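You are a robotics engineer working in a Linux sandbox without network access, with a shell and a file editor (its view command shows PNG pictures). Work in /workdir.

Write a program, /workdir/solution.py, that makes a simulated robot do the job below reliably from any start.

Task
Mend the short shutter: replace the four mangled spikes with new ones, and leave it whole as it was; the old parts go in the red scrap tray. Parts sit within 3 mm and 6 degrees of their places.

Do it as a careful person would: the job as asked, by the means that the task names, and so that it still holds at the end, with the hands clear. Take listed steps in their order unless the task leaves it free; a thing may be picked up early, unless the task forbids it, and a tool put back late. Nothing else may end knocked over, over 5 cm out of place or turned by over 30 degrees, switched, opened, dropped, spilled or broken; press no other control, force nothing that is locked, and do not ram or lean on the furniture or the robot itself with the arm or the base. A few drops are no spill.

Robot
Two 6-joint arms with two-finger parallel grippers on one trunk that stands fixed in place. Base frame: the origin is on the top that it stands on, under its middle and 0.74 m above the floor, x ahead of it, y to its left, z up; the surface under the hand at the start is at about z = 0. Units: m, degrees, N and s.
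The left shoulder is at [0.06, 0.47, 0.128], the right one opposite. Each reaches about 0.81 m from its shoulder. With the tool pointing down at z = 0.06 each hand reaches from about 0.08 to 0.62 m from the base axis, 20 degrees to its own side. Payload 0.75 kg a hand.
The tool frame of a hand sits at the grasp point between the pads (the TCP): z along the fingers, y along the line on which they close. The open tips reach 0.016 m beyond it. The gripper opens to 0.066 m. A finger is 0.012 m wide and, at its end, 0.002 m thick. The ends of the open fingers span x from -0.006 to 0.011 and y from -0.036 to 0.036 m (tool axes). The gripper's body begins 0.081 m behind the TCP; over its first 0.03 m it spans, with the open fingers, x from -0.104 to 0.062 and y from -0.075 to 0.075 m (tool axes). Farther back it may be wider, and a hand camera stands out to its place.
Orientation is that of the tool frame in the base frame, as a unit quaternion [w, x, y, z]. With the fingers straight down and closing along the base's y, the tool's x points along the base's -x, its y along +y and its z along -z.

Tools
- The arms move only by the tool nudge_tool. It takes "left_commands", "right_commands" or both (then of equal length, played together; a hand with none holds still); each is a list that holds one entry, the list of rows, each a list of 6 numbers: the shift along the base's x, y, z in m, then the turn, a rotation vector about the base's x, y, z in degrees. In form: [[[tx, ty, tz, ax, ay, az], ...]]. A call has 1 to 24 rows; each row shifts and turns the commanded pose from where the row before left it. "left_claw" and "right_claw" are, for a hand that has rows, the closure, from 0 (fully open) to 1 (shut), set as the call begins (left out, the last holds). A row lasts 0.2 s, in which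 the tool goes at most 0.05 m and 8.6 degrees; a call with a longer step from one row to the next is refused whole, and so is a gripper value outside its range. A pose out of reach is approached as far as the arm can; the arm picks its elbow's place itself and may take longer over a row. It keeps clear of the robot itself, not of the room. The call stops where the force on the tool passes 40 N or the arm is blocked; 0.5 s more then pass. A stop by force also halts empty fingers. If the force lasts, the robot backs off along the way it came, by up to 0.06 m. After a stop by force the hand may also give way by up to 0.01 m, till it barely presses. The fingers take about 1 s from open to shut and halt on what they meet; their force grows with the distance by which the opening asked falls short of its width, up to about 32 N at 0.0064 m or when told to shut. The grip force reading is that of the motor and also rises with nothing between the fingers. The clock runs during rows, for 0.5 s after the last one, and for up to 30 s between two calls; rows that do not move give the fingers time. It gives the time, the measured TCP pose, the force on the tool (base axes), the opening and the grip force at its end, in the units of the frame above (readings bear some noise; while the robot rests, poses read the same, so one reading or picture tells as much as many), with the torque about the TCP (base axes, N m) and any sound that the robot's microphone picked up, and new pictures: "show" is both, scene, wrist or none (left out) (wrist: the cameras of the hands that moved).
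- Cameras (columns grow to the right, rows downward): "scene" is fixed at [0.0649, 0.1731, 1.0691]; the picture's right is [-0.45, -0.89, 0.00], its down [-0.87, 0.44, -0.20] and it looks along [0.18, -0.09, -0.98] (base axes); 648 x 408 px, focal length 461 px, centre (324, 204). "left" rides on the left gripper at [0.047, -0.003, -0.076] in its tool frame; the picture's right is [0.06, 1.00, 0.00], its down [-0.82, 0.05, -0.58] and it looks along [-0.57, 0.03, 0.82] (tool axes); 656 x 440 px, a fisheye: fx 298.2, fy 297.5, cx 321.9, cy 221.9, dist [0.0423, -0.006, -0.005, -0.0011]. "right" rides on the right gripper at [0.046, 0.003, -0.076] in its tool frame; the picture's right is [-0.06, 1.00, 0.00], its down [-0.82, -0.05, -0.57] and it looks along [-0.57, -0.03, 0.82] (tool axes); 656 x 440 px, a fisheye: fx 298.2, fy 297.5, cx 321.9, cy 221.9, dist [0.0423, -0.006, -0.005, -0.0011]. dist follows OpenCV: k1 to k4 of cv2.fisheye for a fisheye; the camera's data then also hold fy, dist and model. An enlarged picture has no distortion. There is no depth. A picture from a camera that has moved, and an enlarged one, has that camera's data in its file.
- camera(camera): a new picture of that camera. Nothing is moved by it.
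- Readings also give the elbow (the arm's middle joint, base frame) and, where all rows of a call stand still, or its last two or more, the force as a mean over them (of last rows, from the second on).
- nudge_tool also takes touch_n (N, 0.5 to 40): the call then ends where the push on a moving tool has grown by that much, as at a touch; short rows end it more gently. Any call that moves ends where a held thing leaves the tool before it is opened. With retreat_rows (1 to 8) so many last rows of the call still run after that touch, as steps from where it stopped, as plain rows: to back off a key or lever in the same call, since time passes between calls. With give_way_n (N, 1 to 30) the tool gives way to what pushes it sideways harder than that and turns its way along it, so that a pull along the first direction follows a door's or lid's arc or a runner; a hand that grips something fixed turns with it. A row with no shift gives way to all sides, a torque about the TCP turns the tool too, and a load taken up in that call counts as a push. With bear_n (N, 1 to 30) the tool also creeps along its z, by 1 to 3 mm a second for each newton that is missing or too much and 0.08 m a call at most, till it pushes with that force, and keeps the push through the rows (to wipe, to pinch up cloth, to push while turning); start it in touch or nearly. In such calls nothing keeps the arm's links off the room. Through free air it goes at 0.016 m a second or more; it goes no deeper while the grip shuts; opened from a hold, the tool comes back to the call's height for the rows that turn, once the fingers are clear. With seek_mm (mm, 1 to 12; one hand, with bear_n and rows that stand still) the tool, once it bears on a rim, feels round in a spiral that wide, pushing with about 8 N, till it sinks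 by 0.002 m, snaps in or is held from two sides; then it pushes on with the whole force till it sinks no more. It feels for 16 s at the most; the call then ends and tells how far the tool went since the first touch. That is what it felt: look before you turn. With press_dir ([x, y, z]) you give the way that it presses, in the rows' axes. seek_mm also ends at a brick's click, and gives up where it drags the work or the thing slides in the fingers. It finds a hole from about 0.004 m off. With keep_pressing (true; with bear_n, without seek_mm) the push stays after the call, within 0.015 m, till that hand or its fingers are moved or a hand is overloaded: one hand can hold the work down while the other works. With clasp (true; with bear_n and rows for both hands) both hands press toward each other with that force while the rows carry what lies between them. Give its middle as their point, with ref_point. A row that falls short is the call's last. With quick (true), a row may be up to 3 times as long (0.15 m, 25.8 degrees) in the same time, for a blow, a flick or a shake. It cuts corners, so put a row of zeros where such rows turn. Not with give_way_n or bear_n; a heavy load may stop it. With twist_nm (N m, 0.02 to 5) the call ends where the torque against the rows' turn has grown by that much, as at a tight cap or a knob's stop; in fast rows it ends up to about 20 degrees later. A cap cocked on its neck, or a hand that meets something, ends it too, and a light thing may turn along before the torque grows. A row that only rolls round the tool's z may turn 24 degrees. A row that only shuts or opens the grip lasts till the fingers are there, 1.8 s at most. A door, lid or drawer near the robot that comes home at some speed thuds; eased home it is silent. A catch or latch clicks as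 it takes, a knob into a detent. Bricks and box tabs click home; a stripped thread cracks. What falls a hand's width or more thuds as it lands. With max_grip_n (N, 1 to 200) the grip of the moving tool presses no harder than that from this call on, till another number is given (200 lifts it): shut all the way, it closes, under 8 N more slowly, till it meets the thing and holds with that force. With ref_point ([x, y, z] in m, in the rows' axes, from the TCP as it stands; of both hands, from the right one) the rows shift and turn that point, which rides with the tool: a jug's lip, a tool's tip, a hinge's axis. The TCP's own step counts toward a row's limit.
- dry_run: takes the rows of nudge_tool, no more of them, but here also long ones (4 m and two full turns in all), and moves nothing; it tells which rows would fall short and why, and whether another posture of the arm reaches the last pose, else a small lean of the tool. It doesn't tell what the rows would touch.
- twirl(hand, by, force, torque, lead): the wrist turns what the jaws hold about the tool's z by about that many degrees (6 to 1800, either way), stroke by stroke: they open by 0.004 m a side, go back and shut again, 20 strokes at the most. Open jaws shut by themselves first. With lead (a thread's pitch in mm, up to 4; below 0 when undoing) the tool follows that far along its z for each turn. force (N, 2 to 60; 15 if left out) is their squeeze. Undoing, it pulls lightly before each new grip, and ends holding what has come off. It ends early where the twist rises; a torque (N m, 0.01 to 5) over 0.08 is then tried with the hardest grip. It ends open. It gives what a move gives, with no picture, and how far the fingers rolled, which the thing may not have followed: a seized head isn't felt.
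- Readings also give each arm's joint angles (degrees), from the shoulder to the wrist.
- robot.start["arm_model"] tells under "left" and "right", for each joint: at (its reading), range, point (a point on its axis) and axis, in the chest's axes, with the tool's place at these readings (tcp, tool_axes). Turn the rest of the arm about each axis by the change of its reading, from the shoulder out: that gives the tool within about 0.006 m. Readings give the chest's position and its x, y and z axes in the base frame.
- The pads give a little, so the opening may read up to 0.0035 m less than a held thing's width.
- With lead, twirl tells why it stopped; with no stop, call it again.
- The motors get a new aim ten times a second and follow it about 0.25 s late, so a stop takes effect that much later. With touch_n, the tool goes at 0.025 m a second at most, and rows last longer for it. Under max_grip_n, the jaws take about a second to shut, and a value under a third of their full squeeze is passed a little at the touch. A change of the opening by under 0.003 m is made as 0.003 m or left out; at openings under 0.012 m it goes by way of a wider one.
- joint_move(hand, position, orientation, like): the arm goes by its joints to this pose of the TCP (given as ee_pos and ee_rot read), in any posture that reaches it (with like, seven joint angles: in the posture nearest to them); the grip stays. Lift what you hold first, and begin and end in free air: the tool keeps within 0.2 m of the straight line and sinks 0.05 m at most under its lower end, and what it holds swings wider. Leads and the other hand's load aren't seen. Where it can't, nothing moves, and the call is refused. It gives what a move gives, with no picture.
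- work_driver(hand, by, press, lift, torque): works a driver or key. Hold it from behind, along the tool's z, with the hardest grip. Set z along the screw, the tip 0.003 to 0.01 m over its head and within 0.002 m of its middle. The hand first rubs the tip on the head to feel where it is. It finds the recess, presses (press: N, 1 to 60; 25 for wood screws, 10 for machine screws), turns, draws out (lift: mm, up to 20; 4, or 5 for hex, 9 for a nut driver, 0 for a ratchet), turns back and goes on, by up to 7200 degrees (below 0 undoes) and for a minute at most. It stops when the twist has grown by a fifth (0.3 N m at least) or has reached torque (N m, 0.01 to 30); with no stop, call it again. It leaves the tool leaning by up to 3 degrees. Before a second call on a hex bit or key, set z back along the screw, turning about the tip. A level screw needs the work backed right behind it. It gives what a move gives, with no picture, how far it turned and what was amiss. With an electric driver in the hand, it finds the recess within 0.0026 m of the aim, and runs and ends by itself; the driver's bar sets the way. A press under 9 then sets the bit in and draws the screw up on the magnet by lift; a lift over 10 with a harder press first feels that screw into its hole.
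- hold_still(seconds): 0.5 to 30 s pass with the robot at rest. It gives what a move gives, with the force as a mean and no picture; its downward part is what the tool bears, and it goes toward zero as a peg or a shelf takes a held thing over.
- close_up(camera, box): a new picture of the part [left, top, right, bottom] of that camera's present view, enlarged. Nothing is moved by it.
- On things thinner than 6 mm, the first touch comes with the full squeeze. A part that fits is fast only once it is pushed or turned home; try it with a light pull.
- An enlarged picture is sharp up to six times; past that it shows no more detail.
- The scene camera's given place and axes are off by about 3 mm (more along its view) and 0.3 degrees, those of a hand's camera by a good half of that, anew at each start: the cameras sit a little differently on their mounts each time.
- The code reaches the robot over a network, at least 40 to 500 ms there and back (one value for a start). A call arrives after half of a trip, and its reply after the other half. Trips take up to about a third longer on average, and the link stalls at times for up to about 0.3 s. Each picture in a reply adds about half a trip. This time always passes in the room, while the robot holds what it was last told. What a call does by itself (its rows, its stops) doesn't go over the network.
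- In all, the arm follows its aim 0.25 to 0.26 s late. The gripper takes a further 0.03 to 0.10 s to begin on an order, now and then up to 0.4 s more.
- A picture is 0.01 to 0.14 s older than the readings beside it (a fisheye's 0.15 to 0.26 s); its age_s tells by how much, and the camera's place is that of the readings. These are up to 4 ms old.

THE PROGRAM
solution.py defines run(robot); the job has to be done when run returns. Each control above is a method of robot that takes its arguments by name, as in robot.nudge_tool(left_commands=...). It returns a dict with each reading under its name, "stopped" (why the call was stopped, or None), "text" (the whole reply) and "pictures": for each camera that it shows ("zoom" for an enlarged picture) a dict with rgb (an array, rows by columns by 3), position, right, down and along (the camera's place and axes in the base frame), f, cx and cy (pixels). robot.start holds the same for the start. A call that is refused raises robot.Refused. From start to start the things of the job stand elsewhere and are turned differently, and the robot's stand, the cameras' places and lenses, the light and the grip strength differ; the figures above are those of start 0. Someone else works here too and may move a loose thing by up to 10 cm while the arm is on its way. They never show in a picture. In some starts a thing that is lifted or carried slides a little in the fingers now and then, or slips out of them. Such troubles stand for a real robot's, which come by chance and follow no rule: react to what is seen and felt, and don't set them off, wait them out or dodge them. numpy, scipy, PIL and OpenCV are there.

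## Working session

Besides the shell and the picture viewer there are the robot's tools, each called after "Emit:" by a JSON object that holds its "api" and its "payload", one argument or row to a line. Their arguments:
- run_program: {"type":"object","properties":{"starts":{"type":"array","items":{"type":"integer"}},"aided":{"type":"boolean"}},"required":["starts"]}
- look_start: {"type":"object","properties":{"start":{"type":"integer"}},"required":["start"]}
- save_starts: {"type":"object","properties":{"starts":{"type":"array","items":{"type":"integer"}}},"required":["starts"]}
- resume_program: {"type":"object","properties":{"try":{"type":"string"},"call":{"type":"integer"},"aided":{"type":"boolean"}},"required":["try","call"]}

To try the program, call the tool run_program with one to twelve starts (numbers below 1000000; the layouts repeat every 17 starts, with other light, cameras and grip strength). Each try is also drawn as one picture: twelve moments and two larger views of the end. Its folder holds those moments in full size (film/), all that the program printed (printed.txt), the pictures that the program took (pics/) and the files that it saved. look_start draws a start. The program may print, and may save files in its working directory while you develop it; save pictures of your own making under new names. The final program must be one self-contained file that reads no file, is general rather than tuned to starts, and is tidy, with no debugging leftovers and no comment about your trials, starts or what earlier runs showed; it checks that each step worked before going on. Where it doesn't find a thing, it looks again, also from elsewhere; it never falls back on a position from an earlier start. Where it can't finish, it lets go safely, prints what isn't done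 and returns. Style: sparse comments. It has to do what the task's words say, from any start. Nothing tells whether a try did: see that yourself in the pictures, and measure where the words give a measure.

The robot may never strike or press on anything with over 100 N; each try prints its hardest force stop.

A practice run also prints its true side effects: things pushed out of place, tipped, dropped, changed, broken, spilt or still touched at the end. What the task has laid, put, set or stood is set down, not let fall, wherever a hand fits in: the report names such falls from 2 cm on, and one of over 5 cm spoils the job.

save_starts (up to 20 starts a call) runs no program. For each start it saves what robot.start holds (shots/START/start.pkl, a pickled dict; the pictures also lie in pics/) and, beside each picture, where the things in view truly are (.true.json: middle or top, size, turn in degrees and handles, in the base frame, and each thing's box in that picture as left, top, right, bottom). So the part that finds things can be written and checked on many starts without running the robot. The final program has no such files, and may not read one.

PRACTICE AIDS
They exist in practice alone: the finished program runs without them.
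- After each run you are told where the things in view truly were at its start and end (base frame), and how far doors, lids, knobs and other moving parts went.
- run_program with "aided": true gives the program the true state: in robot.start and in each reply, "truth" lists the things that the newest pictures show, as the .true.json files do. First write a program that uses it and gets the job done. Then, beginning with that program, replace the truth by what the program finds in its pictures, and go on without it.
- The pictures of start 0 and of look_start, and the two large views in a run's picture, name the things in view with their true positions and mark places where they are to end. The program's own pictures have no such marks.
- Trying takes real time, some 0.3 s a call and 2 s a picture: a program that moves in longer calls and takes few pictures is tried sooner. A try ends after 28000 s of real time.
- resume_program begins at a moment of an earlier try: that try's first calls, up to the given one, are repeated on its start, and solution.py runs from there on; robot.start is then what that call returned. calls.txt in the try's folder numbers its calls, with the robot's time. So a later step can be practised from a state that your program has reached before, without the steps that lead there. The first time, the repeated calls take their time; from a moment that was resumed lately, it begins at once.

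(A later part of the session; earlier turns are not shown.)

```bash
cd /workdir; ls; ls dev dev/src; wc -l dev/src/*.py dev/dbg.py; cat dev/src/a_geom.py
```

```text
dev
pics
runs
shots
solution.py
start0
dev:
base.py
build.sh
cam.py
dbg.py
exp1.py
exp2.py
fing.py
fing2.py
fit0.pkl
fit0.py
fit1.pkl
fit1.py
fit2.py
fr.py
kin.py
lib.py
mont.py
rect0.py
src
src_v0
st.py
st2.py
t_cal.py
t_col.py
t_find.py
t_k.py
t_leaf.py
t_mount.py
t_mount2.py
t_plan.py
t_sp.py

dev/src:
a_geom.py
b_shutter.py
b_spike.py
b_things.py
c_calib.py
d_arm.py
e_job.py
  220 dev/src/a_geom.py
  151 dev/src/b_shutter.py
  148 dev/src/b_spike.py
   79 dev/src/b_things.py
  113 dev/src/c_calib.py
  183 dev/src/d_arm.py
  423 dev/src/e_job.py
   50 dev/dbg.py
 1367 total
"""Replaces the four mangled spikes of the shutter with new ones.

Each arm calibrates itself against the shutter's edges. The spikes are then swapped one at a
time, so that the other three keep the shutter in place. Lengths are in m, poses are 4x4 matrices.
"""
import cv2
import numpy as np
from scipy.ndimage import map_coordinates
from scipy.optimize import least_squares
from scipy.spatial.transform import Rotation

UP = np.array([0.0, 0.0, 1.0])

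# The shutter and its deck, about the shutter's middle; heights are above the table.
SHUTTER = np.array([0.11, 0.2])
RECESS = np.array([0.07, 0.15])
DECK = np.array([0.135, 0.22])
HOLES = np.array([0.09, 0.14])
RAIL_Z, STILE_Z, PANEL_Z, DECK_Z = 0.077, 0.073, 0.073, 0.056

# A spike, measured from the middle of its head.
HEAD_R, HEAD_HALF, SHANK_R, TIP = 0.0097, 0.003, 0.00315, 0.079
HEAD_PROFILE = [(-0.003, 0.006), (-0.0024, 0.0088), (-0.0012, HEAD_R), (0.0026, HEAD_R), (0.003, 0.0093)]
SHANK_PROFILE = [(0.011, SHANK_R), (0.027, SHANK_R)]
TIP_PROFILE = [(0.0734, 0.0042), (0.0767, 0.0029), (0.0795, 0.0)]
SEATED_Z, STOCK_Z, BLOCK_Z = 0.084, 0.083, 0.04
LYING_DIP = 0.085

TRAY = np.array([0.09, 0.0625])
TRAY_RIM_Z, TRAY_FLOOR_Z = 0.028, 0.004

# The hand, in its tool frame.
MAX_GAP = 0.066
WRIST = np.array([0, 0, -0.2])
FINGER_END = np.array([[0.009, 0, 0.0163], [-0.0014, 0, 0.0163]])
FINGER_OUTLINE = np.array([[0.013, 0.01, -0.0046], [0.009, 0, 0.0163],
                           [-0.0014, 0, 0.0164], [-0.0094, 0, -0.0306]])


class Trouble(Exception):
    """A step did not work."""


def unit(v):
    return v / (np.linalg.norm(v, axis=-1, keepdims=True) + 1e-12)


def turn(vector):
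    return cv2.Rodrigues(np.asarray(vector, float))[0]


def pose_of(rotation, position):
    pose = np.eye(4)
    pose[:3, :3], pose[:3, 3] = rotation, position
    return pose


def carry(pose, points):
    return np.asarray(points) @ pose[:3, :3].T + pose[:3, 3]


def nudged(pose, step):
    return pose_of(turn(step[3:]) @ pose[:3, :3], pose[:3, 3] + step[:3])


def step_between(a, b):
    spin = Rotation.from_matrix(b[:3, :3] @ a[:3, :3].T).as_rotvec()
    return np.r_[b[:3, 3] - a[:3, 3], spin]


def raised(pose, height):
    return pose_of(pose[:3, :3], pose[:3, 3] + height * UP)


def squared(matrix):
    u, _, v = np.linalg.svd(np.asarray(matrix, float))
    return u @ v


def heading(vector):
    return np.degrees(np.arctan2(vector[1], vector[0]))


def level(yaw):
    return np.array([np.cos(np.radians(yaw)), np.sin(np.radians(yaw)), 0.0])


def angle_between(a, b):
    return np.degrees(np.arccos(np.clip(unit(a) @ unit(b), -1, 1)))


def attitude(yaw, lean=0.0):
    """Fingers down with the camera looking along yaw, then leant that way by lean degrees."""
    return turn(np.radians(yaw) * UP) @ turn([0, np.radians(180 - lean), 0])


def hand_at(point, rotation, held=(0, 0, 0)):
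    """The pose that puts the tool-frame point held at point."""
    return pose_of(rotation, np.asarray(point) - rotation @ np.asarray(held, float))


def blueness(colour):
    return (colour[..., 2] - colour[..., :2].mean(-1)) / (colour.sum(-1) + 12)


def wrapped(angle, period=360):
    return (angle + period / 2) % period - period / 2


def grid(*spans):
    """All combinations of the ranges given as (half width, step)."""
    ranges = [np.arange(-round(half / step), round(half / step) + 1) * step for half, step in spans]
    return np.stack(np.meshgrid(*ranges, indexing='ij'), -1).reshape(-1, len(spans))


def ring(radius, count=24):
    return np.array([radius * level(yaw) for yaw in np.arange(count) * 360 / count])


def camera_pose(picture):
    axes = np.array([picture['right'], picture['down'], picture['along']]).T
    return pose_of(squared(axes), picture['position'])


class View:
    """A picture together with the pose of its camera."""

    def __init__(self, picture, pose):
        self.pose = pose
        self.image = cv2.GaussianBlur(np.asarray(picture['rgb'], np.float32), (0, 0), 0.7)
        self.focal = np.array([picture['f'], picture.get('fy', picture['f'])])
        self.middle = np.array([picture['cx'], picture['cy']])
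        self.size = np.array(self.image.shape[1::-1])
        self.fisheye = picture['dist'] if picture.get('model') == 'fisheye' else None

    @property
    def eye(self):
        return self.pose[:3, 3]

    def pixels(self, points, pose=None):
        pose = self.pose if pose is None else pose
        p = (np.asarray(points) - pose[:3, 3]) @ pose[:3, :3]
        if self.fisheye is None:
            scale = 1 / np.maximum(p[..., 2], 1e-4)
        else:
            radius = np.hypot(p[..., 0], p[..., 1]) + 1e-12
            angle = np.minimum(np.arctan2(radius, p[..., 2]), 1.6)
            scale = angle * np.polyval([*self.fisheye[::-1], 1], angle ** 2) / radius
        return self.middle + self.focal * p[..., :2] * scale[..., None]

    def rays(self, pixels):
        p = (np.asarray(pixels, float) - self.middle) / self.focal
        depth = np.ones(p.shape[:-1])
        if self.fisheye is not None:
            angle = radius = np.linalg.norm(p, axis=-1) + 1e-12
            for _ in range(8):
                angle = radius / np.polyval([*self.fisheye[::-1], 1], angle ** 2)
            depth = radius / np.tan(angle)
        return unit(np.concatenate([p, depth[..., None]], -1)) @ self.pose[:3, :3].T

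    def on_level(self, pixels, z):
        rays = self.rays(pixels)
        return self.eye + rays * ((z - self.eye[2]) / rays[..., 2])[..., None]

    def inside(self, pixels, margin=0):
        return np.all((pixels >= margin) & (pixels < self.size - 1 - margin), axis=-1)

    def colours(self, pixels):
        where = [pixels[..., 1], pixels[..., 0]]
        return np.stack([map_coordinates(self.image[..., c], where, order=1) for c in range(3)], -1)

    def at(self, points):
        """The colours at points in space, given as a table."""
        where = np.clip(self.pixels(points), -9, 9999).astype(np.float32)
        return cv2.remap(self.image, where[..., 0], where[..., 1], cv2.INTER_LINEAR)

    def plan(self, corner, shape, cell, z):
        """The level z as seen from above; rows run along x and columns along y."""
        x, y = np.meshgrid(*[np.arange(n) * cell for n in shape], indexing='ij')
        return self.at(np.stack([x + corner[0], y + corner[1], np.full(x.shape, z)], -1))

    def edges(self, points, tangents, outward, reach, judge):
        """Searches across the outline at each point for the colour step that judge rates best.

        Gives which points have one, its pixel and the outline's normal there.
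        """
        start = self.pixels(points)
        along = unit(self.pixels(points + 1e-4 * tangents) - start)
        normal = np.c_[along[:, 1], -along[:, 0]]
        normal *= np.sign(((self.pixels(points + 1e-4 * outward) - start) * normal).sum(1))[:, None]
        offsets = np.arange(-reach - 2, reach + 2.01, 0.5)
        line = start[:, None] + offsets[None, :, None] * normal[:, None]
        profile = np.mean([self.colours(line + s * along[:, None]) for s in (-1.5, 0, 1.5)], axis=0)
        change = profile[:, 5:-3] - profile[:, 3:-5]
        strength, valid = judge(profile[:, :-8], profile[:, 8:], change)
        valid = valid & self.inside(line[:, 4:-4], 4)
        peak = np.zeros_like(valid)
        peak[:, 1:-1] = (strength[:, 1:-1] >= strength[:, :-2]) & (strength[:, 1:-1] > strength[:, 2:])
        rating = np.where(valid & peak, strength * (1 - 0.5 * (offsets[4:-4] / reach) ** 2), 0)
        best = np.clip(rating.argmax(1), 1, rating.shape[1] - 2)
        rows = np.arange(len(points))
        before, at, after = (strength[rows, best + k] for k in (-1, 0, 1))
        fine = 0.5 * (before - after) / np.minimum(before - 2 * at + after, -1e-6)
        found = start + (offsets[best + 4] + 0.5 * np.clip(fine, -1, 1))[:, None] * normal
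        return rating.max(1) > 0, found, normal


def robust_fit(misfit, start, spread, tolerance):
    """Minimises the pixel misfit under a Gaussian prior; gives the result and its covariance."""
    weight = np.linalg.inv(spread)
    x = np.array(start, float)
    for _ in range(8):
        error = misfit(x)
        slope = np.array([misfit(x + 1e-6 * e) - error for e in np.eye(len(x))]).T / 1e-6
        trust = 1 / (1 + (error / tolerance) ** 2)
        information = slope.T @ (slope * trust[:, None]) + weight
        x -= np.linalg.solve(information, slope.T @ (trust * error) + weight @ x)
    return x, np.linalg.inv(information)
```

```bash
cd /workdir; cat dev/src/e_job.py
```

```text
def grip_point(lean, depth):
    """The point between the pads that lies depth above the fingers' lowest corner at that lean."""
    a = np.radians(lean)
    return np.array([0.0045, 0, FINGER_END[0, 2] - (depth - 0.0045 * np.sin(a)) / np.cos(a)])


def sight_point(distance):
    """The tool-frame point that the hand's camera sees clear of the fingers at that distance."""
    return np.array([0.047 - 0.16 * distance, 0, distance - 0.076])


def upright(held, hole, yaw, height):
    """The pose that holds the spike upright with its tip that high over the hole."""
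    rotation = attitude(yaw, swing_of(held))
    rotation = turn(np.cross(rotation @ held[:3, 2], -UP)) @ rotation
    return hand_at(hole + height * UP, rotation, carry(held, TIP * UP))


def lowering(held, tip, yaw, share):
    """Poses that keep the tip on the ground and, as share goes to 1, lower the head behind it."""
    rise = np.radians(np.interp(share, (0, 1), (min(45 + swing_of(held), 80), 5.5)))
    head = tip - (TIP * np.cos(rise) + 0.014 * share) * level(yaw) + (0.003 + TIP * np.sin(rise)) * UP
    return hand_at(head, attitude(yaw, 45 - 28 * share), held[:3, 3])


class Job:
    EMPTY_Z, LADEN_Z = 0.155, 0.195
    STOCK_GRIP = np.array([0.004, 0, 0.005])

    def __init__(self, robot):
        self.robot = robot
        self.left, self.right = Arm(robot, 'left'), Arm(robot, 'right')
        self.busy = self.shutter = self.tray = None
        self.stock, self.strays = [], []
        self.seated, self.scrapped = set(), 0

    # Getting about

    def park(self, arm):
        self.go(arm, pose_of(attitude(0, 5), [0.3, -0.5 * arm.sign, 0.28]))

    def use(self, arm):
        if self.busy not in (None, arm):
            self.park(self.busy)
        self.busy = arm

    def go(self, arm, pose):
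        arm.travel(pose, self.EMPTY_Z if arm.held is None else self.LADEN_Z)

    def choose(self, arm, choices, poses):
        choice = arm.easiest(choices, poses)
        if choice is None:
            raise Trouble('out of the reach of the %s arm' % arm.side)
        return choice

    def descend(self, arm, pose, point):
        arm.move(raised(pose, 0.012))
        arm.settle(raised(pose, 0.012), point)
        arm.move(pose, stride=0.006)
        arm.settle(pose, point, (0.002, 0.001, 2), tries=2)

    def grasp(self, arm, spike, least, most):
        arm.shut()
        if not least < arm.gap < most:
            raise Trouble('the fingers missed the spike')
        arm.held = np.linalg.inv(arm.pose) @ spike

    def release(self, arm, width):
        arm.check_load()
        arm.held = None
        arm.open(width)
        arm.move(raised(arm.pose, 0.03))

    def persist(self, step, *details):
        """Tries a step a few times, lifting the hand clear after each failure."""
        for left in range(4, -1, -1):
            try:
                return step(*details)
            except (Trouble, self.robot.Refused) as trouble:
                note('TROUBLE', step.__name__, trouble)
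                if not left:
                    raise Trouble(trouble)
                self.withdraw(self.busy)

    def withdraw(self, arm):
        if arm.held is None:
            arm.open(0.03)
        height = self.EMPTY_Z if arm.held is None else self.LADEN_Z
        if arm.pose[2, 3] < height:
            arm.rise(height)

    # Looking

    def scene(self):
        picture = self.robot.camera(camera='scene')['pictures']['scene']
        return View(picture, camera_pose(picture))

    def survey(self, arm, target, distance, yaw=None, lean=10):
        """Looks at the target from that distance, along about that yaw."""
        yaw = arm.bearing(target) if yaw is None else yaw

        def poses(choice):
            return [hand_at(target, attitude(*choice), sight_point(distance))]

        choices = [((yaw + d, tilt), (d / 40) ** 2 + ((tilt - lean) / 25) ** 2)
                   for d in range(-120, 121, 20) for tilt in range(0, 41, 10)]
        self.go(arm, *poses(self.choose(arm, choices, poses)))
        return arm.look(self.shutter)

    def prepare(self):
        for arm in (self.left, self.right):
            mount = fit_fingers(View(self.robot.start['pictures'][arm.side], arm.kin.mount), arm.gap)
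            arm.kin.mount = arm.kin.mount if mount is None else mount
        for arm in sorted((self.left, self.right), key=lambda arm: abs(arm.pose[1, 3])):
            self.park(arm)
        view = self.scene()
        self.shutter, self.tray, self.stock = find_shutter(view), find_tray(view), find_stock(view)
        if self.shutter is None:
            raise Trouble('the shutter was not found')
        for arm in (self.left, self.right):
            self.calibrate(arm)

    def calibrate(self, arm):
        self.use(arm)
        side, good = -arm.sign, 0
        for x, y, distance, turned, lean in ((-0.03, 0.15, 0.26, 0, 5), (-0.08, 0.1, 0.2, 30, 10), (0.03, 0.07, 0.21, -30, 25),
                                             (0.0, 0.1, 0.3, 0, 10), (0.05, 0.15, 0.24, 20, 10), (-0.06, 0.16, 0.2, -30, 20)):
            target = carry(self.shutter, [x, side * y, RAIL_Z])
            good += self.survey(arm, target, distance, arm.bearing(target) + side * turned, lean).anchored
            if good == 3:
                return
        raise Trouble('the %s hand does not make out the shutter' % arm.side)

    def hole(self, corner):
        return carry(self.shutter, [*(HOLES * corner), RAIL_Z])

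    # Old spikes

    def pull(self, arm, corner, least_lean=0):
        """Draws the spike out of that hole by its head; tells whether there was one."""
        self.use(arm)
        hole = self.hole(corner)
        head = np.r_[hole[:2], SEATED_Z]

        def poses(choice):
            pose = hand_at(head, attitude(*choice), grip_point(choice[1], 0.0068))
            return pose, raised(pose, 0.088)

        choices = [((arm.bearing(hole) + d, lean), lean / 20 + abs(d) / 30)
                   for d in (0, -25, 25) for lean in range(least_lean, 41, 5)]
        yaw, lean = self.choose(arm, choices, poses)
        pose, point = poses((yaw, lean))[0], grip_point(lean, 0.0068)
        arm.open(0.034)
        self.go(arm, raised(pose, 0.04))
        view = arm.zoom(arm.look(self.shutter), [head], 50)
        if find_hole(view, hole) is not None:
            return False
        spike, share = fit_spike(view, spike_at(head, -UP), sway=0.001)
        note('seated', 1000 * (spike[:3, 3] - head), share, yaw, lean)
        self.descend(arm, pose, point)
        self.grasp(arm, spike_at(head, -UP), 0.015, 0.021)
        try:
            arm.move(raised(pose, 0.04), stride=0.003)
            if arm.pose[2, 3] < pose[2, 3] + 0.015:
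                raise Trouble('the spike does not come out')
        except Trouble:
            arm.held = None
            raise
        arm.move(raised(pose, 0.088))
        return True

    def lay(self, arm, tip, yaw):
        """Lays the spike that hangs by its head down flat; it turns in a light grip."""
        poses = [lowering(arm.held, tip, yaw, share) for share in np.linspace(0, 1, 8)]
        self.go(arm, raised(poses[0], 0.03))
        arm.move(raised(poses[0], 0.006))
        arm.shut(10)
        arm.move(*poses[1:5], stride=0.006)
        arm.move(*poses[5:], stride=0.006)
        arm.settle(poses[-1], arm.held[:3, 3], (0.01, 0.002, 6), tries=1)
        self.release(arm, 0.027)

    def lay_on_panel(self, arm):
        middle = np.clip(0.02 - self.shutter[1, 3], -0.05, 0.05)
        tip = carry(self.shutter, [0, middle - 0.052, PANEL_Z])
        self.lay(arm, tip, heading(-self.shutter[:3, 1]))
        return carry(self.shutter, [0, middle, PANEL_Z])

    def look_at_tray(self):
        arm = self.right
        guesses = [np.array([x, y, 0]) for y in (-0.25, -0.38) for x in (0.35, 0.22, 0.45)]
        for guess in ([] if self.tray is None else [self.tray[:3, 3]]) + guesses:
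            for _ in range(3):
                view = self.survey(arm, guess, 0.29, yaw=70)
                tray = find_tray(view)
                if tray is None:
                    break
                self.tray, moved = tray, np.linalg.norm((tray[:3, 3] - guess)[:2])
                if moved < 0.025:
                    return view
                guess = tray[:3, 3]
        raise Trouble('the red tray was not found')

    def scrap(self, arm, flat):
        """Lays the held spike, which hangs by its head or is held flat, in the tray."""
        view = self.look_at_tray()
        tray, held = self.tray, arm.held
        lean = swing_of(held) % 180 - 90

        def poses(yaw):
            tip = free_lane(view, tray, yaw)
            if not flat:
                return raised(lowering(held, tip, yaw, 0), 0.03), lowering(held, tip, yaw, 1)
            return [hand_at(tip - 0.05 * level(yaw) + 0.008 * UP, attitude(yaw, flat[0]), grip_point(flat[0], 0.0052))]

        choices = [(heading(tray[:3, 0]) + d, (wrapped(d, 180) / 30) ** 2) for d in range(0, 360, 15)]
        yaw = self.choose(arm, choices, poses)
        if flat:
            pose = poses(yaw)[0]
            self.go(arm, raised(pose, 0.05))
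            arm.move(raised(pose, 0.02))
            arm.move(pose, stride=0.005, touch_n=4)
            self.release(arm, 0.016)
        else:
            self.lay(arm, free_lane(view, tray, yaw), yaw)
        self.scrapped += 1

    def pick_lying(self, arm, near):
        self.use(arm)
        arm.open(0.03)
        view = self.survey(arm, near, 0.19)
        level_z = near[2] + 0.0065
        for middle, way in find_bars(view, near, 0.07, level_z)[:4]:
            spike = fit_lying(arm.zoom(view, [middle - 0.055 * way, middle + 0.055 * way]), middle, way, is_old)
            if spike is not None:
                break
        else:
            raise Trouble('the lying spike was not found')
        middle = carry(spike, 0.036 * UP)

        def poses(choice):
            pose = hand_at(middle, attitude(*choice), grip_point(choice[1], 0.0052))
            return pose, raised(pose, 0.06)

        choices = [((heading(way) + d, lean), lean / 30) for d in (0, 180) for lean in range(0, 41, 10)]
        yaw, lean = self.choose(arm, choices, poses)
        pose = poses((yaw, lean))[0]
        self.go(arm, raised(pose, 0.04))
        self.descend(arm, pose, grip_point(lean, 0.0052))
        self.grasp(arm, spike, 0.002, 0.012)
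        arm.move(raised(pose, 0.06))
        return lean,

    def remove(self, corner):
        arm = self.left if corner[1] > 0 else self.right
        if not self.persist(self.pull, arm, corner):
            return
        flat = None
        if arm is self.left:
            flat = self.persist(self.pick_lying, self.right, self.lay_on_panel(arm))
        self.scrap(self.right, flat)

    # New spikes

    def insertion_yaw(self, arm, held, hole):
        return arm.easiest([(arm.bearing(hole) + d, abs(d) / 30) for d in (0, -20, 20)],
                           lambda yaw: [upright(held, hole, yaw, height) for height in (0.028, -0.065)])

    def lean_for(self, corner):
        """How far the left hand has to lean to stand a spike in that hole; None if too far."""
        hole = self.hole(corner)
        for lean in (25, 29, 33, 37):
            held = spike_at(self.STOCK_GRIP, level(0) * np.tan(np.radians(lean)) + UP)
            if self.left.effort(upright(held, hole, self.left.bearing(hole), 0.028)) < 0.5:
                return lean
        return None

    def stock_places(self):
        """Where new spikes may stand: as last seen, then as the scene's camera and the hand's see them."""
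        yield self.stock
        self.park(self.left)
        yield find_stock(self.scene())
        for x, y in ((0.33, 0.4), (0.33, 0.52), (0.33, 0.3), (0.48, 0.4), (0.2, 0.3)):
            yield find_stock(self.survey(self.left, np.array([x, y, STOCK_Z]), 0.24, yaw=-70))

    def fetch(self, lean):
        """Takes a new spike out of the block by its head."""
        arm = self.left
        self.use(arm)
        arm.open(0.04)

        def poses(choice):
            pose = hand_at(choice[0], attitude(choice[1], lean), self.STOCK_GRIP)
            return pose, raised(pose, 0.1)

        for heads in self.stock_places():
            self.stock = list(heads)
            for _ in range(6):
                choices = [((head, arm.bearing(head) + d), (d / 90) ** 2 - head[0])
                           for head in self.stock for d in range(-120, 121, 20)]
                choice = arm.easiest(choices, poses)
                if choice is None:
                    break
                head, yaw = choice
                self.go(arm, raised(poses(choice)[0], 0.04))
                view = arm.look(self.shutter)
                seen = find_stock(view)
                self.stock = [h for h in self.stock if np.linalg.norm(h - head) > 0.025]
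                head = min(seen + [head + UP], key=lambda h: np.linalg.norm(h - choice[0]))
                if np.linalg.norm(head - choice[0]) > 0.02:
                    self.stock = seen or self.stock
                    continue
                spike = fit_standing(arm.zoom(view, [head, head - 0.045 * UP], 40), head)
                if spike is not None:
                    pose = poses((spike[:3, 3], yaw))[0]
                    self.descend(arm, pose, self.STOCK_GRIP)
                    self.grasp(arm, spike, 0.015, 0.021)
                    arm.move(raised(pose, 0.02))
                    arm.move(raised(pose, 0.05))
                    return
        raise Trouble('no new spike was found')

    def measure(self, arm, hole):
        """Finds the held spike in the hand, and the hole under it, in one picture."""
        view, tool = arm.look(self.shutter), arm.pose
        view = arm.zoom(view, [*carry(tool @ arm.held, [-0.012 * UP, (TIP + 0.02) * UP]), hole])
        held, seen = fit_held(view, tool, arm.held), find_hole(view, hole)
        note('hole', None if seen is None else 1000 * (seen - hole))
        if held is None or seen is None:
            raise Trouble('the spike or its hole is not in sight')
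        arm.held = held
        return seen

    def insert(self, arm, corner):
        """Guides the held spike down into the hole and lets it go."""
        hole = self.hole(corner)
        yaw = self.insertion_yaw(arm, arm.held, hole)
        if yaw is None:
            raise Trouble('the hole is out of reach')
        self.go(arm, upright(arm.held, hole, yaw, 0.028))
        for _ in range(3):
            hole = self.measure(arm, hole)
            if angle_between(arm.pose[:3, :3] @ arm.held[:3, 2], -UP) < 4:
                break
            arm.move(upright(arm.held, hole, yaw, 0.028))

        def pose(height):
            return upright(arm.held, hole, yaw, height)

        tip = carry(arm.held, TIP * UP)
        arm.move(pose(0.015))
        arm.move(pose(0.007))
        arm.settle(pose(0.007), tip, (0.001, 0.003, 1.2))
        deepest = max(RAIL_Z + 0.003 - carry(pose(0), FINGER_END)[:, 2].min(), SEATED_Z + 0.003 - TIP - RAIL_Z)
        for height in (-0.012, -0.028, -0.045, deepest):
            if arm.move(pose(height), stride=0.005, touch_n=5):
                raise Trouble('the spike does not go in')
        self.release(arm, 0.03)

    def press(self, arm, corner):
        """Presses the spike home with the shut fingers, till it snaps in."""
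        self.use(arm)
        hole = self.hole(corner)
        top = np.r_[hole[:2], SEATED_Z + HEAD_HALF]

        def poses(choice):
            pose = hand_at(top, attitude(*choice), FINGER_END[0] - [0.001 if choice[1] else 0.005, 0, 0])
            return pose, raised(pose, 0.04)

        choices = [((arm.bearing(hole) + d, lean), lean / 20 + abs(d) / 30) for d in (0, -25, 25) for lean in range(0, 41, 5)]
        pose = poses(self.choose(arm, choices, poses))[0]
        arm.shut()
        self.go(arm, raised(pose, 0.04))
        view = arm.zoom(arm.look(self.shutter), [top], 50)
        if find_hole(view, hole) is not None:
            raise Trouble('the hole is empty')
        arm.move(raised(pose, 0.012), touch_n=5)
        arm.settle(raised(pose, 0.012), FINGER_END[0])
        arm.heard = ''
        for force in (7, 15, 24):
            arm.move(raised(pose, -0.006 - 0.001 * force), stride=0.004, touch_n=force)
            if 'snap' in arm.heard:
                break
        height = arm.pose[2, 3] - pose[2, 3]
        note('pressed', force, arm.heard, 1000 * height)
        arm.move(raised(pose, 0.04))
        if 'snap' not in arm.heard and abs(height) > 0.003:
            raise Trouble('the spike does not go home')
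        self.seated.add(corner)

    def fill(self, corner):
        self.persist(self.fetch, self.lean_for(corner) or 37)
        self.persist(self.insert, self.left, corner)

    def mend(self):
        near, far = (-1, -1), (1, -1)
        self.prepare()
        self.remove(near)
        self.fill(near)
        self.remove(far)
        if self.lean_for(far) is None:
            self.persist(self.pull, self.right, near, 25)
            self.persist(self.insert, self.right, far)
            self.fill(near)
        else:
            self.fill(far)
        for corner in (far, near):
            self.persist(self.press, self.right, corner)
        for corner in ((1, 1), (-1, 1)):
            self.remove(corner)
            self.fill(corner)
            self.persist(self.press, self.left, corner)


def run(robot):
    job = Job(robot)
    try:
        job.mend()
    except (Trouble, robot.Refused) as trouble:
        print('Not finished:', trouble)
    if job.busy is not None:
        job.withdraw(job.busy)
        job.park(job.busy)
```

```bash
cd /workdir; cat dev/src/c_calib.py dev/src/d_arm.py dev/dbg.py dev/build.sh
```

```text
class Kinematics:
    """An arm as its motors read it, and a Kalman filter for where its camera truly is."""

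    JOINTS = [0, 1, 3, 4, 5, 6]
    # Joint offsets and gains, the place of the shoulder and of the camera, and a local remainder.
    LOCAL = np.array([0.0006] * 3 + [0.0015] * 3)
    SPREAD = np.r_[[0.02] * 3, [0.05] * 3, [0.006] * 6, [0.004] * 3, 0.003, 0.003, 0.008,
                   [0.0015] * 3, [0.003] * 3, LOCAL]

    def __init__(self, start, side):
        model = start['arm_model'][side]
        chest = pose_of(squared(np.array(start['chest axes']).T), start['chest position'])
        self.rest = np.radians(model['at'])[self.JOINTS]
        self.limits = np.radians(model['range'])[self.JOINTS]
        self.points = carry(chest, np.array(model['point'])[self.JOINTS])
        self.axes = unit(np.array(model['axis'])[self.JOINTS]) @ chest[:3, :3].T
        self.home = chest @ pose_of(squared(np.array(model['tool_axes']).T), model['tcp'])
        self.shoulder = self.points[1]
        self.given_mount = np.linalg.inv(self.home) @ camera_pose(start['pictures'][side])
        self.mount = self.given_mount
        self.state = np.zeros(len(self.SPREAD))
        self.covariance = np.diag(self.SPREAD ** 2)
        self.last_seen = self.rest

    def links(self, q):
        pose, poses = np.eye(4), []
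        for point, axis, angle in zip(self.points, self.axes, q - self.rest):
            rotation = turn(axis * angle)
            pose = pose @ pose_of(rotation, point - rotation @ point)
            poses.append(pose)
        return poses

    def read(self, q):
        return self.links(q)[-1] @ self.home

    def slopes(self, q):
        links = self.links(q)
        tcp = (links[-1] @ self.home)[:3, 3]
        axes = np.array([link[:3, :3] @ axis for link, axis in zip(links, self.axes)])
        points = np.array([carry(link, point) for link, point in zip(links, self.points)])
        return np.r_[np.cross(axes, tcp - points).T, axes.T]

    def camera(self, q, state=None):
        offset, gain, base, mount, local = (self.state if state is None else state).reshape(5, 6)
        rotation = turn(base[3:])
        stand = pose_of(rotation, self.shoulder - rotation @ self.shoulder + base[:3])
        hand = self.read(q + offset + gain * (q - self.rest))
        return nudged(stand @ hand @ nudged(self.mount, mount), local)

    def tool(self, q):
        return self.camera(q) @ np.linalg.inv(self.mount)

    def solve(self, target, q):
        """Joint angles near q for the target pose, or None."""
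        weight = np.array([1, 1, 1, 0.2, 0.2, 0.2])
        for _ in range(30):
            error = step_between(self.tool(q), target) * weight
            if np.linalg.norm(error) < 2e-5:
                return q
            slopes = self.slopes(q) * weight[:, None]
            step = np.linalg.solve(slopes.T @ slopes + 1e-5 * np.eye(6), slopes.T @ error)
            q = np.clip(q + step * min(1, 0.4 / np.abs(step).max()), *self.limits.T)
        return None

    def toward(self, position, q):
        """Joint angles near q that bring the tool to the position, tilting it where the arm is stretched."""
        rotation, start = self.tool(q)[:3, :3], q
        weight = np.array([1, 1, 1, 0.05, 0.05, 0.05])
        for _ in range(8):
            error = step_between(self.tool(q), pose_of(rotation, position)) * weight
            slopes = self.slopes(q) * weight[:, None]
            q = q + np.linalg.solve(slopes.T @ slopes + 3e-4 * np.eye(6), slopes.T @ error + 1e-4 * (start - q))
        return q

    def angles(self, joints, position):
        """The joint readings, refined by the finer reading of the tool's position."""
        q = np.radians(joints)[self.JOINTS]
        slopes = self.slopes(q)[:3]
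        error = position - self.read(q)[:3, 3]
        return q + slopes.T @ np.linalg.solve(slopes @ slopes.T + 0.02 * np.eye(3), error)

    def observe(self, view, q, shutter):
        """Corrects the pose of view, and the calibration, by the shutter's edges."""
        keep = np.exp(-np.linalg.norm(q - self.last_seen) / 0.5)
        fade = np.r_[np.ones(24), np.full(6, keep)]
        self.last_seen = q
        self.state = self.state * fade
        self.covariance = self.covariance * np.outer(fade, fade)
        self.covariance[24:, 24:] += np.diag(self.LOCAL ** 2) * (1 - keep ** 2)

        view.pose = expected = self.camera(q)
        slopes = np.array([step_between(expected, self.camera(q, self.state + 1e-6 * e))
                           for e in np.eye(len(self.state))]).T / 1e-6
        spread = slopes @ self.covariance @ slopes.T + np.diag(self.LOCAL ** 2) / 16
        doubt = np.sqrt(np.trace(spread[3:, 3:]))
        first = np.r_[0, 0, 0, rough_turn(view, shutter) if doubt > 0.02 else np.zeros(3)]
        x, remaining, agree, share = fit_edges(
            view, lambda x: (nudged(nudged(expected, first), x), shutter), spread,
            (12, 6, 3, 2) if doubt > 0.006 else (6, 3, 2))
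        seen = nudged(nudged(expected, first), x)
        surprise = step_between(expected, seen)
        self.report = (agree, share, surprise, surprise @ np.linalg.solve(spread, surprise))
        if agree < 60 or share < 0.7 or surprise @ np.linalg.solve(spread, surprise) > 80:
            return False
        gain = self.covariance @ slopes.T @ np.linalg.inv(spread)
        before = self.state
        for _ in range(3):
            self.state = before + gain @ (step_between(self.camera(q), seen) + slopes @ (self.state - before))
        self.covariance = self.covariance - gain @ (spread - remaining) @ gain.T
        view.pose = self.camera(q)
        return True


class Arm:
    """Moves one hand in the calibrated frame."""

    PLAY = np.radians([0.08, 0.85, 0.45, 0.06, 0.15, 0.06])

    def __init__(self, robot, side):
        self.robot, self.side = robot, side
        self.kin = Kinematics(robot.start, side)
        self.sign = np.sign(self.kin.axes[0, 2])
        self.slack = np.zeros(6)
        self.heard, self.held = '', None
        self.note(robot.start)

    def note(self, reply):
        self.q = self.kin.angles(reply[self.side + '_joint angles'], reply[self.side + '_ee_pos'])
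        self.gap = reply[self.side + '_finger_gap']
        self.heard += str(reply.get('heard', ''))

    @property
    def pose(self):
        return self.kin.tool(self.q)

    def bearing(self, point):
        return heading(np.asarray(point) - self.kin.shoulder)

    def posture(self, pose):
        """The joint angles for the pose, with the elbow up and the wrist bent down; or None."""
        bearing = self.bearing(carry(pose, WRIST))
        roll = wrapped(heading(pose[:3, 1]) - 90 - bearing)
        q = self.kin.solve(pose, np.radians([self.sign * bearing, 10, 90, 0, 60, -self.sign * roll]))
        return q if q is not None and q[4] > 0 else None

    def effort(self, *poses):
        """How awkward the worst of the poses is: 0 at ease, infinite out of safe reach."""
        worst = 0.0
        for pose in poses:
            q = self.posture(pose)
            if q is None:
                return np.inf
            _, _, elbow, forearm, wrist, roll = np.abs(np.degrees(q))
            room = np.degrees(np.minimum(q - self.kin.limits[:, 0], self.kin.limits[:, 1] - q)).min()
            clearance = np.linalg.norm((carry(pose, WRIST) - self.kin.shoulder)[:2])
            strains = np.array([(55 - elbow) / 27, (40 - wrist) / 24, (forearm - 40) / 50, (roll - 90) / 70,
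                                (20 - room) / 14, (0.22 - clearance) / 0.09])
            if strains.max() > 1:
                return np.inf
            worst = max(worst, (np.maximum(strains, 0) ** 2).sum())
        return worst

    def easiest(self, choices, poses):
        """Of the (choice, cost) pairs, the choice whose poses(choice) cost least with their effort."""
        best, least = None, np.inf
        for choice, cost in sorted(choices, key=lambda pair: pair[1]):
            if cost < least:
                total = cost + self.effort(*poses(choice))
                if total < least:
                    best, least = choice, total
        return best

    def check_load(self):
        if self.held is not None and self.gap < 0.002:
            self.held = None
            raise Trouble('the spike slipped out of the fingers')

    def command(self, rows, **options):
        reply = self.robot.nudge_tool(**{self.side + '_commands': [rows]}, **options)
        self.note(reply)
        if reply['stopped']:
            self.slack = np.zeros(6)
        self.check_load()
        return reply

    def follow(self, path, **options):
        """Takes the joints along the path, their friction taken up ahead; tells whether it met something."""
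        here, before, slack, rows = self.kin.read(self.q + self.slack), self.q, self.slack, []
        for q in path:
            slack = np.clip(slack + 8 * (q - before), -self.PLAY, self.PLAY)
            aim = self.kin.read(q + slack)
            step = step_between(here, aim)
            parts = int(max(np.linalg.norm(step[:3]) / 0.048, np.linalg.norm(step[3:]) / 0.145)) + 1
            rows += [(np.r_[step[:3], np.degrees(step[3:])] / parts).tolist()] * parts
            here, before = aim, q
        for first in range(0, len(rows), 24):
            stopped = self.command(rows[first:first + 24], **options)['stopped']
            if stopped and 'touch_n' in options and 'as was asked' in stopped:
                return True
            if stopped:
                raise Trouble(stopped)
        self.slack = slack
        return False

    def move(self, *poses, stride=0.008, **options):
        """Goes along straight lines through the poses."""
        here, path = self.pose, [self.q]
        for pose in poses:
            step = step_between(here, pose)
            count = int(max(np.linalg.norm(step[:3]) / stride, np.linalg.norm(step[3:]) / (4 * stride))) + 1
            for k in range(1, count + 1):
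                q = self.kin.solve(nudged(here, step * k / count), path[-1])
                    raise Trouble('the %s arm cannot reach there' % self.side)
                path.append(q)
            here = pose
        return self.follow(path[1:], **options)

    def rise(self, height):
        here, path = self.pose[:3, 3], [self.q]
        for z in np.arange(here[2], height + 0.01, 0.01)[1:]:
            path.append(self.kin.toward(np.r_[here[:2], z], path[-1]))
        self.follow(path[1:])

    def travel(self, pose, height=0.0):
        """Goes to the pose by way of that height, as straight as the arm's reach allows."""
        start, goal = self.q, self.posture(pose)
        if goal is None:
            raise Trouble('the %s arm cannot reach there' % self.side)
        ends = self.pose[:3, 3], pose[:3, 3]
        corners = [ends[0], *(np.r_[end[:2], max(end[2], height)] for end in ends), ends[1]]
        path = []
        for leg, (a, b) in enumerate(zip(corners, corners[1:])):
            swing = np.abs(goal - start).max() if leg == 1 else 0
            for share in np.linspace(0, 1, int(max(np.linalg.norm(b - a) / 0.03, swing / 0.11)) + 2)[1:]:
                q = start + np.clip(leg - 1 + share, 0, 1) * (goal - start)
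                path.append(self.kin.toward(a + share * (b - a), q))
        self.follow(path[:-1] + [goal])

    def settle(self, target, point=(0, 0, 0), tolerance=(0.0012, 0.003, 1.5), tries=4):
        """Corrects till the tool-frame point lies as in the target pose, sparing the joints that stick.

        The tolerance holds sideways, in height and in degrees.
        """
        weight = 1 / np.array([tolerance[0]] * 2 + [tolerance[1]] + [np.radians(tolerance[2])] * 3)
        offset = pose_of(np.eye(3), point)

        def size(e):
            return max(np.linalg.norm(e[:2]), abs(e[2]), np.linalg.norm(e[3:]))

        for _ in range(tries):
            error = step_between(self.pose @ offset, target @ offset) * weight
            if size(error) < 1:
                return
            slopes = self.kin.slopes(self.q)
            slopes[:3] += np.cross(slopes[3:].T, self.pose[:3, :3] @ point).T
            slopes *= weight[:, None]

            def correction(stuck):
                free = slopes * ~stuck
                return np.linalg.solve(free.T @ free + 2000 * np.eye(6), free.T @ error)

            stuck = np.zeros(6, bool)
            for joint in (1, 2):
                trial = stuck | (np.arange(6) == joint)
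                turns_back = correction(stuck)[joint] * self.slack[joint] < 0
                if turns_back and size(error - slopes @ correction(trial)) < 0.7:
                    stuck = trial
            self.follow([self.q + correction(stuck)])

    def rest(self, **options):
        return self.command([[0.0] * 6], **options)

    def open(self, width=MAX_GAP):
        self.rest(**{self.side + '_claw': 1 - width / MAX_GAP})

    def shut(self, force=200):
        self.rest(**{self.side + '_claw': 1.0}, max_grip_n=force)

    def look(self, shutter):
        """A picture from the hand's camera; it refines the calibration where it shows the shutter."""
        picture = self.rest(show='wrist')['pictures'][self.side]
        view = View(picture, self.kin.camera(self.q))
        view.anchored = self.kin.observe(view, self.q, shutter)
        return view

    def zoom(self, view, points, margin=30):
        """An enlarged picture of the points in the present view."""
        pixels = np.clip(view.pixels(points), 0, view.size)
        low, high = pixels.min(0) - margin, pixels.max(0) + margin
        half = np.clip((high - low).max(), 110, view.size[1]) / 2
        middle = np.clip((low + high) / 2, half, view.size - half)
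        box = [int(v) for v in (*(middle - half), *(middle + half))]
        return View(self.robot.close_up(camera=self.side, box=box)['pictures']['zoom'], view.pose)




import pickle, time, traceback
np.set_printoptions(precision=2, suppress=True, linewidth=200)
_U = np.r_[[1000] * 3, [57.3] * 3]
_log = open('log.txt', 'w')
_n = [0, 0]
def note(*a):
    print(*[('%.2f' % x) if isinstance(x, (float, np.floating)) else x for x in a], file=_log, flush=True)
def save(name, view, **more):
    pickle.dump(dict(pose=view.pose, image=view.raw, focal=view.focal, middle=view.middle, size=view.size, fisheye=view.fisheye, **more), open(name + '.pkl', 'wb'))
_vi = View.__init__
def vi(self, picture, pose):
    _vi(self, picture, pose); self.raw = cv2.imencode('.jpg', np.asarray(picture['rgb'], np.uint8)[:, :, ::-1], [1, 97])[1]
View.__init__ = vi
_cmd = Arm.command
def command(self, rows, **o):
    real = self.robot
    class Spy:
        def nudge_tool(_, **k):
            r = real.nudge_tool(**k); _n[0] += 1
            self.note(r); self.heard = self.heard[:len(self.heard) - len(str(r.get('heard', '')))]
            P = self.pose
            note('   ', _n[0], self.side[0], 't', r['time_s'], 'n', len(rows), 'p', (1000 * P[:3, 3]).round(1), 'yaw %.0f ln %.1f' % (heading(P[:3, 1]) - 90, angle_between(P[:3, 2], -UP)), 'F', r[self.side + '_wrist_force'], 'g', self.gap,
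                 'HEARD ' + str(r['heard']) if 'heard' in r else '', 'STOP ' + r['stopped'][:110] if r['stopped'] else '', 'SHORT ' + ' '.join(l for l in r['text'].split('\n') if 'short' in l and 'shutter' not in l)[:200] if any('short' in l and 'shutter' not in l for l in r['text'].split('\n')) else '')
            if 'truth' in r and o.get('show'): note('    truth', [(t['name'][0], t['centre'], t.get('tilt')) for t in r['truth'] if t['name'].endswith(' spike') and (t.get('tilt', 0) > 2 or t['centre'][2] > 0.0465)])
            return r
    self.robot = Spy()
    try: return _cmd(self, rows, **o)
    finally: self.robot = real
Arm.command = command
def _pic(kind, v, **more):
    _n[1] += 1; name = 'v%03d_%s' % (_n[1], kind); save(name, v, **more); return name
_look, _zoom, _scene = Arm.look, Arm.zoom, Job.scene
def look(self, sh):
    v = _look(self, sh); r = self.kin.report
    note('  look', _pic(self.side[0], v, tool=self.pose, shutter=sh, held=self.held), v.anchored, r[0], r[1], r[2] * _U, r[3]); return v
def zoom(self, *a):
    v = _zoom(self, *a); _n[0] += 1; note('  zoom', _pic('z', v, tool=self.pose, held=self.held)); return v
def scene(self):
    v = _scene(self); _n[0] += 1; note('  scene', _pic('s', v)); return v
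Arm.look, Arm.zoom, Job.scene = look, zoom, scene
def _wrap(name):
    f = getattr(Job, name)
    def g(self, *a, **k):
        note('==', name, *[x.side if isinstance(x, Arm) else x for x in a if not isinstance(x, View) and np.size(x) < 5])
        return f(self, *a, **k)
    g.__name__ = name; setattr(Job, name, g)
for _f in ('calibrate', 'pull', 'lay', 'scrap', 'pick_lying', 'fetch', 'insert', 'press', 'park', 'withdraw', 'gather', 'erect', 'inspect', 'hunt'):
    if hasattr(Job, _f): _wrap(_f)
cd /workdir/dev; cat src/*.py dbg.py > ../solution.py; python3 -c "import ast;ast.parse(open('../solution.py').read())"
```

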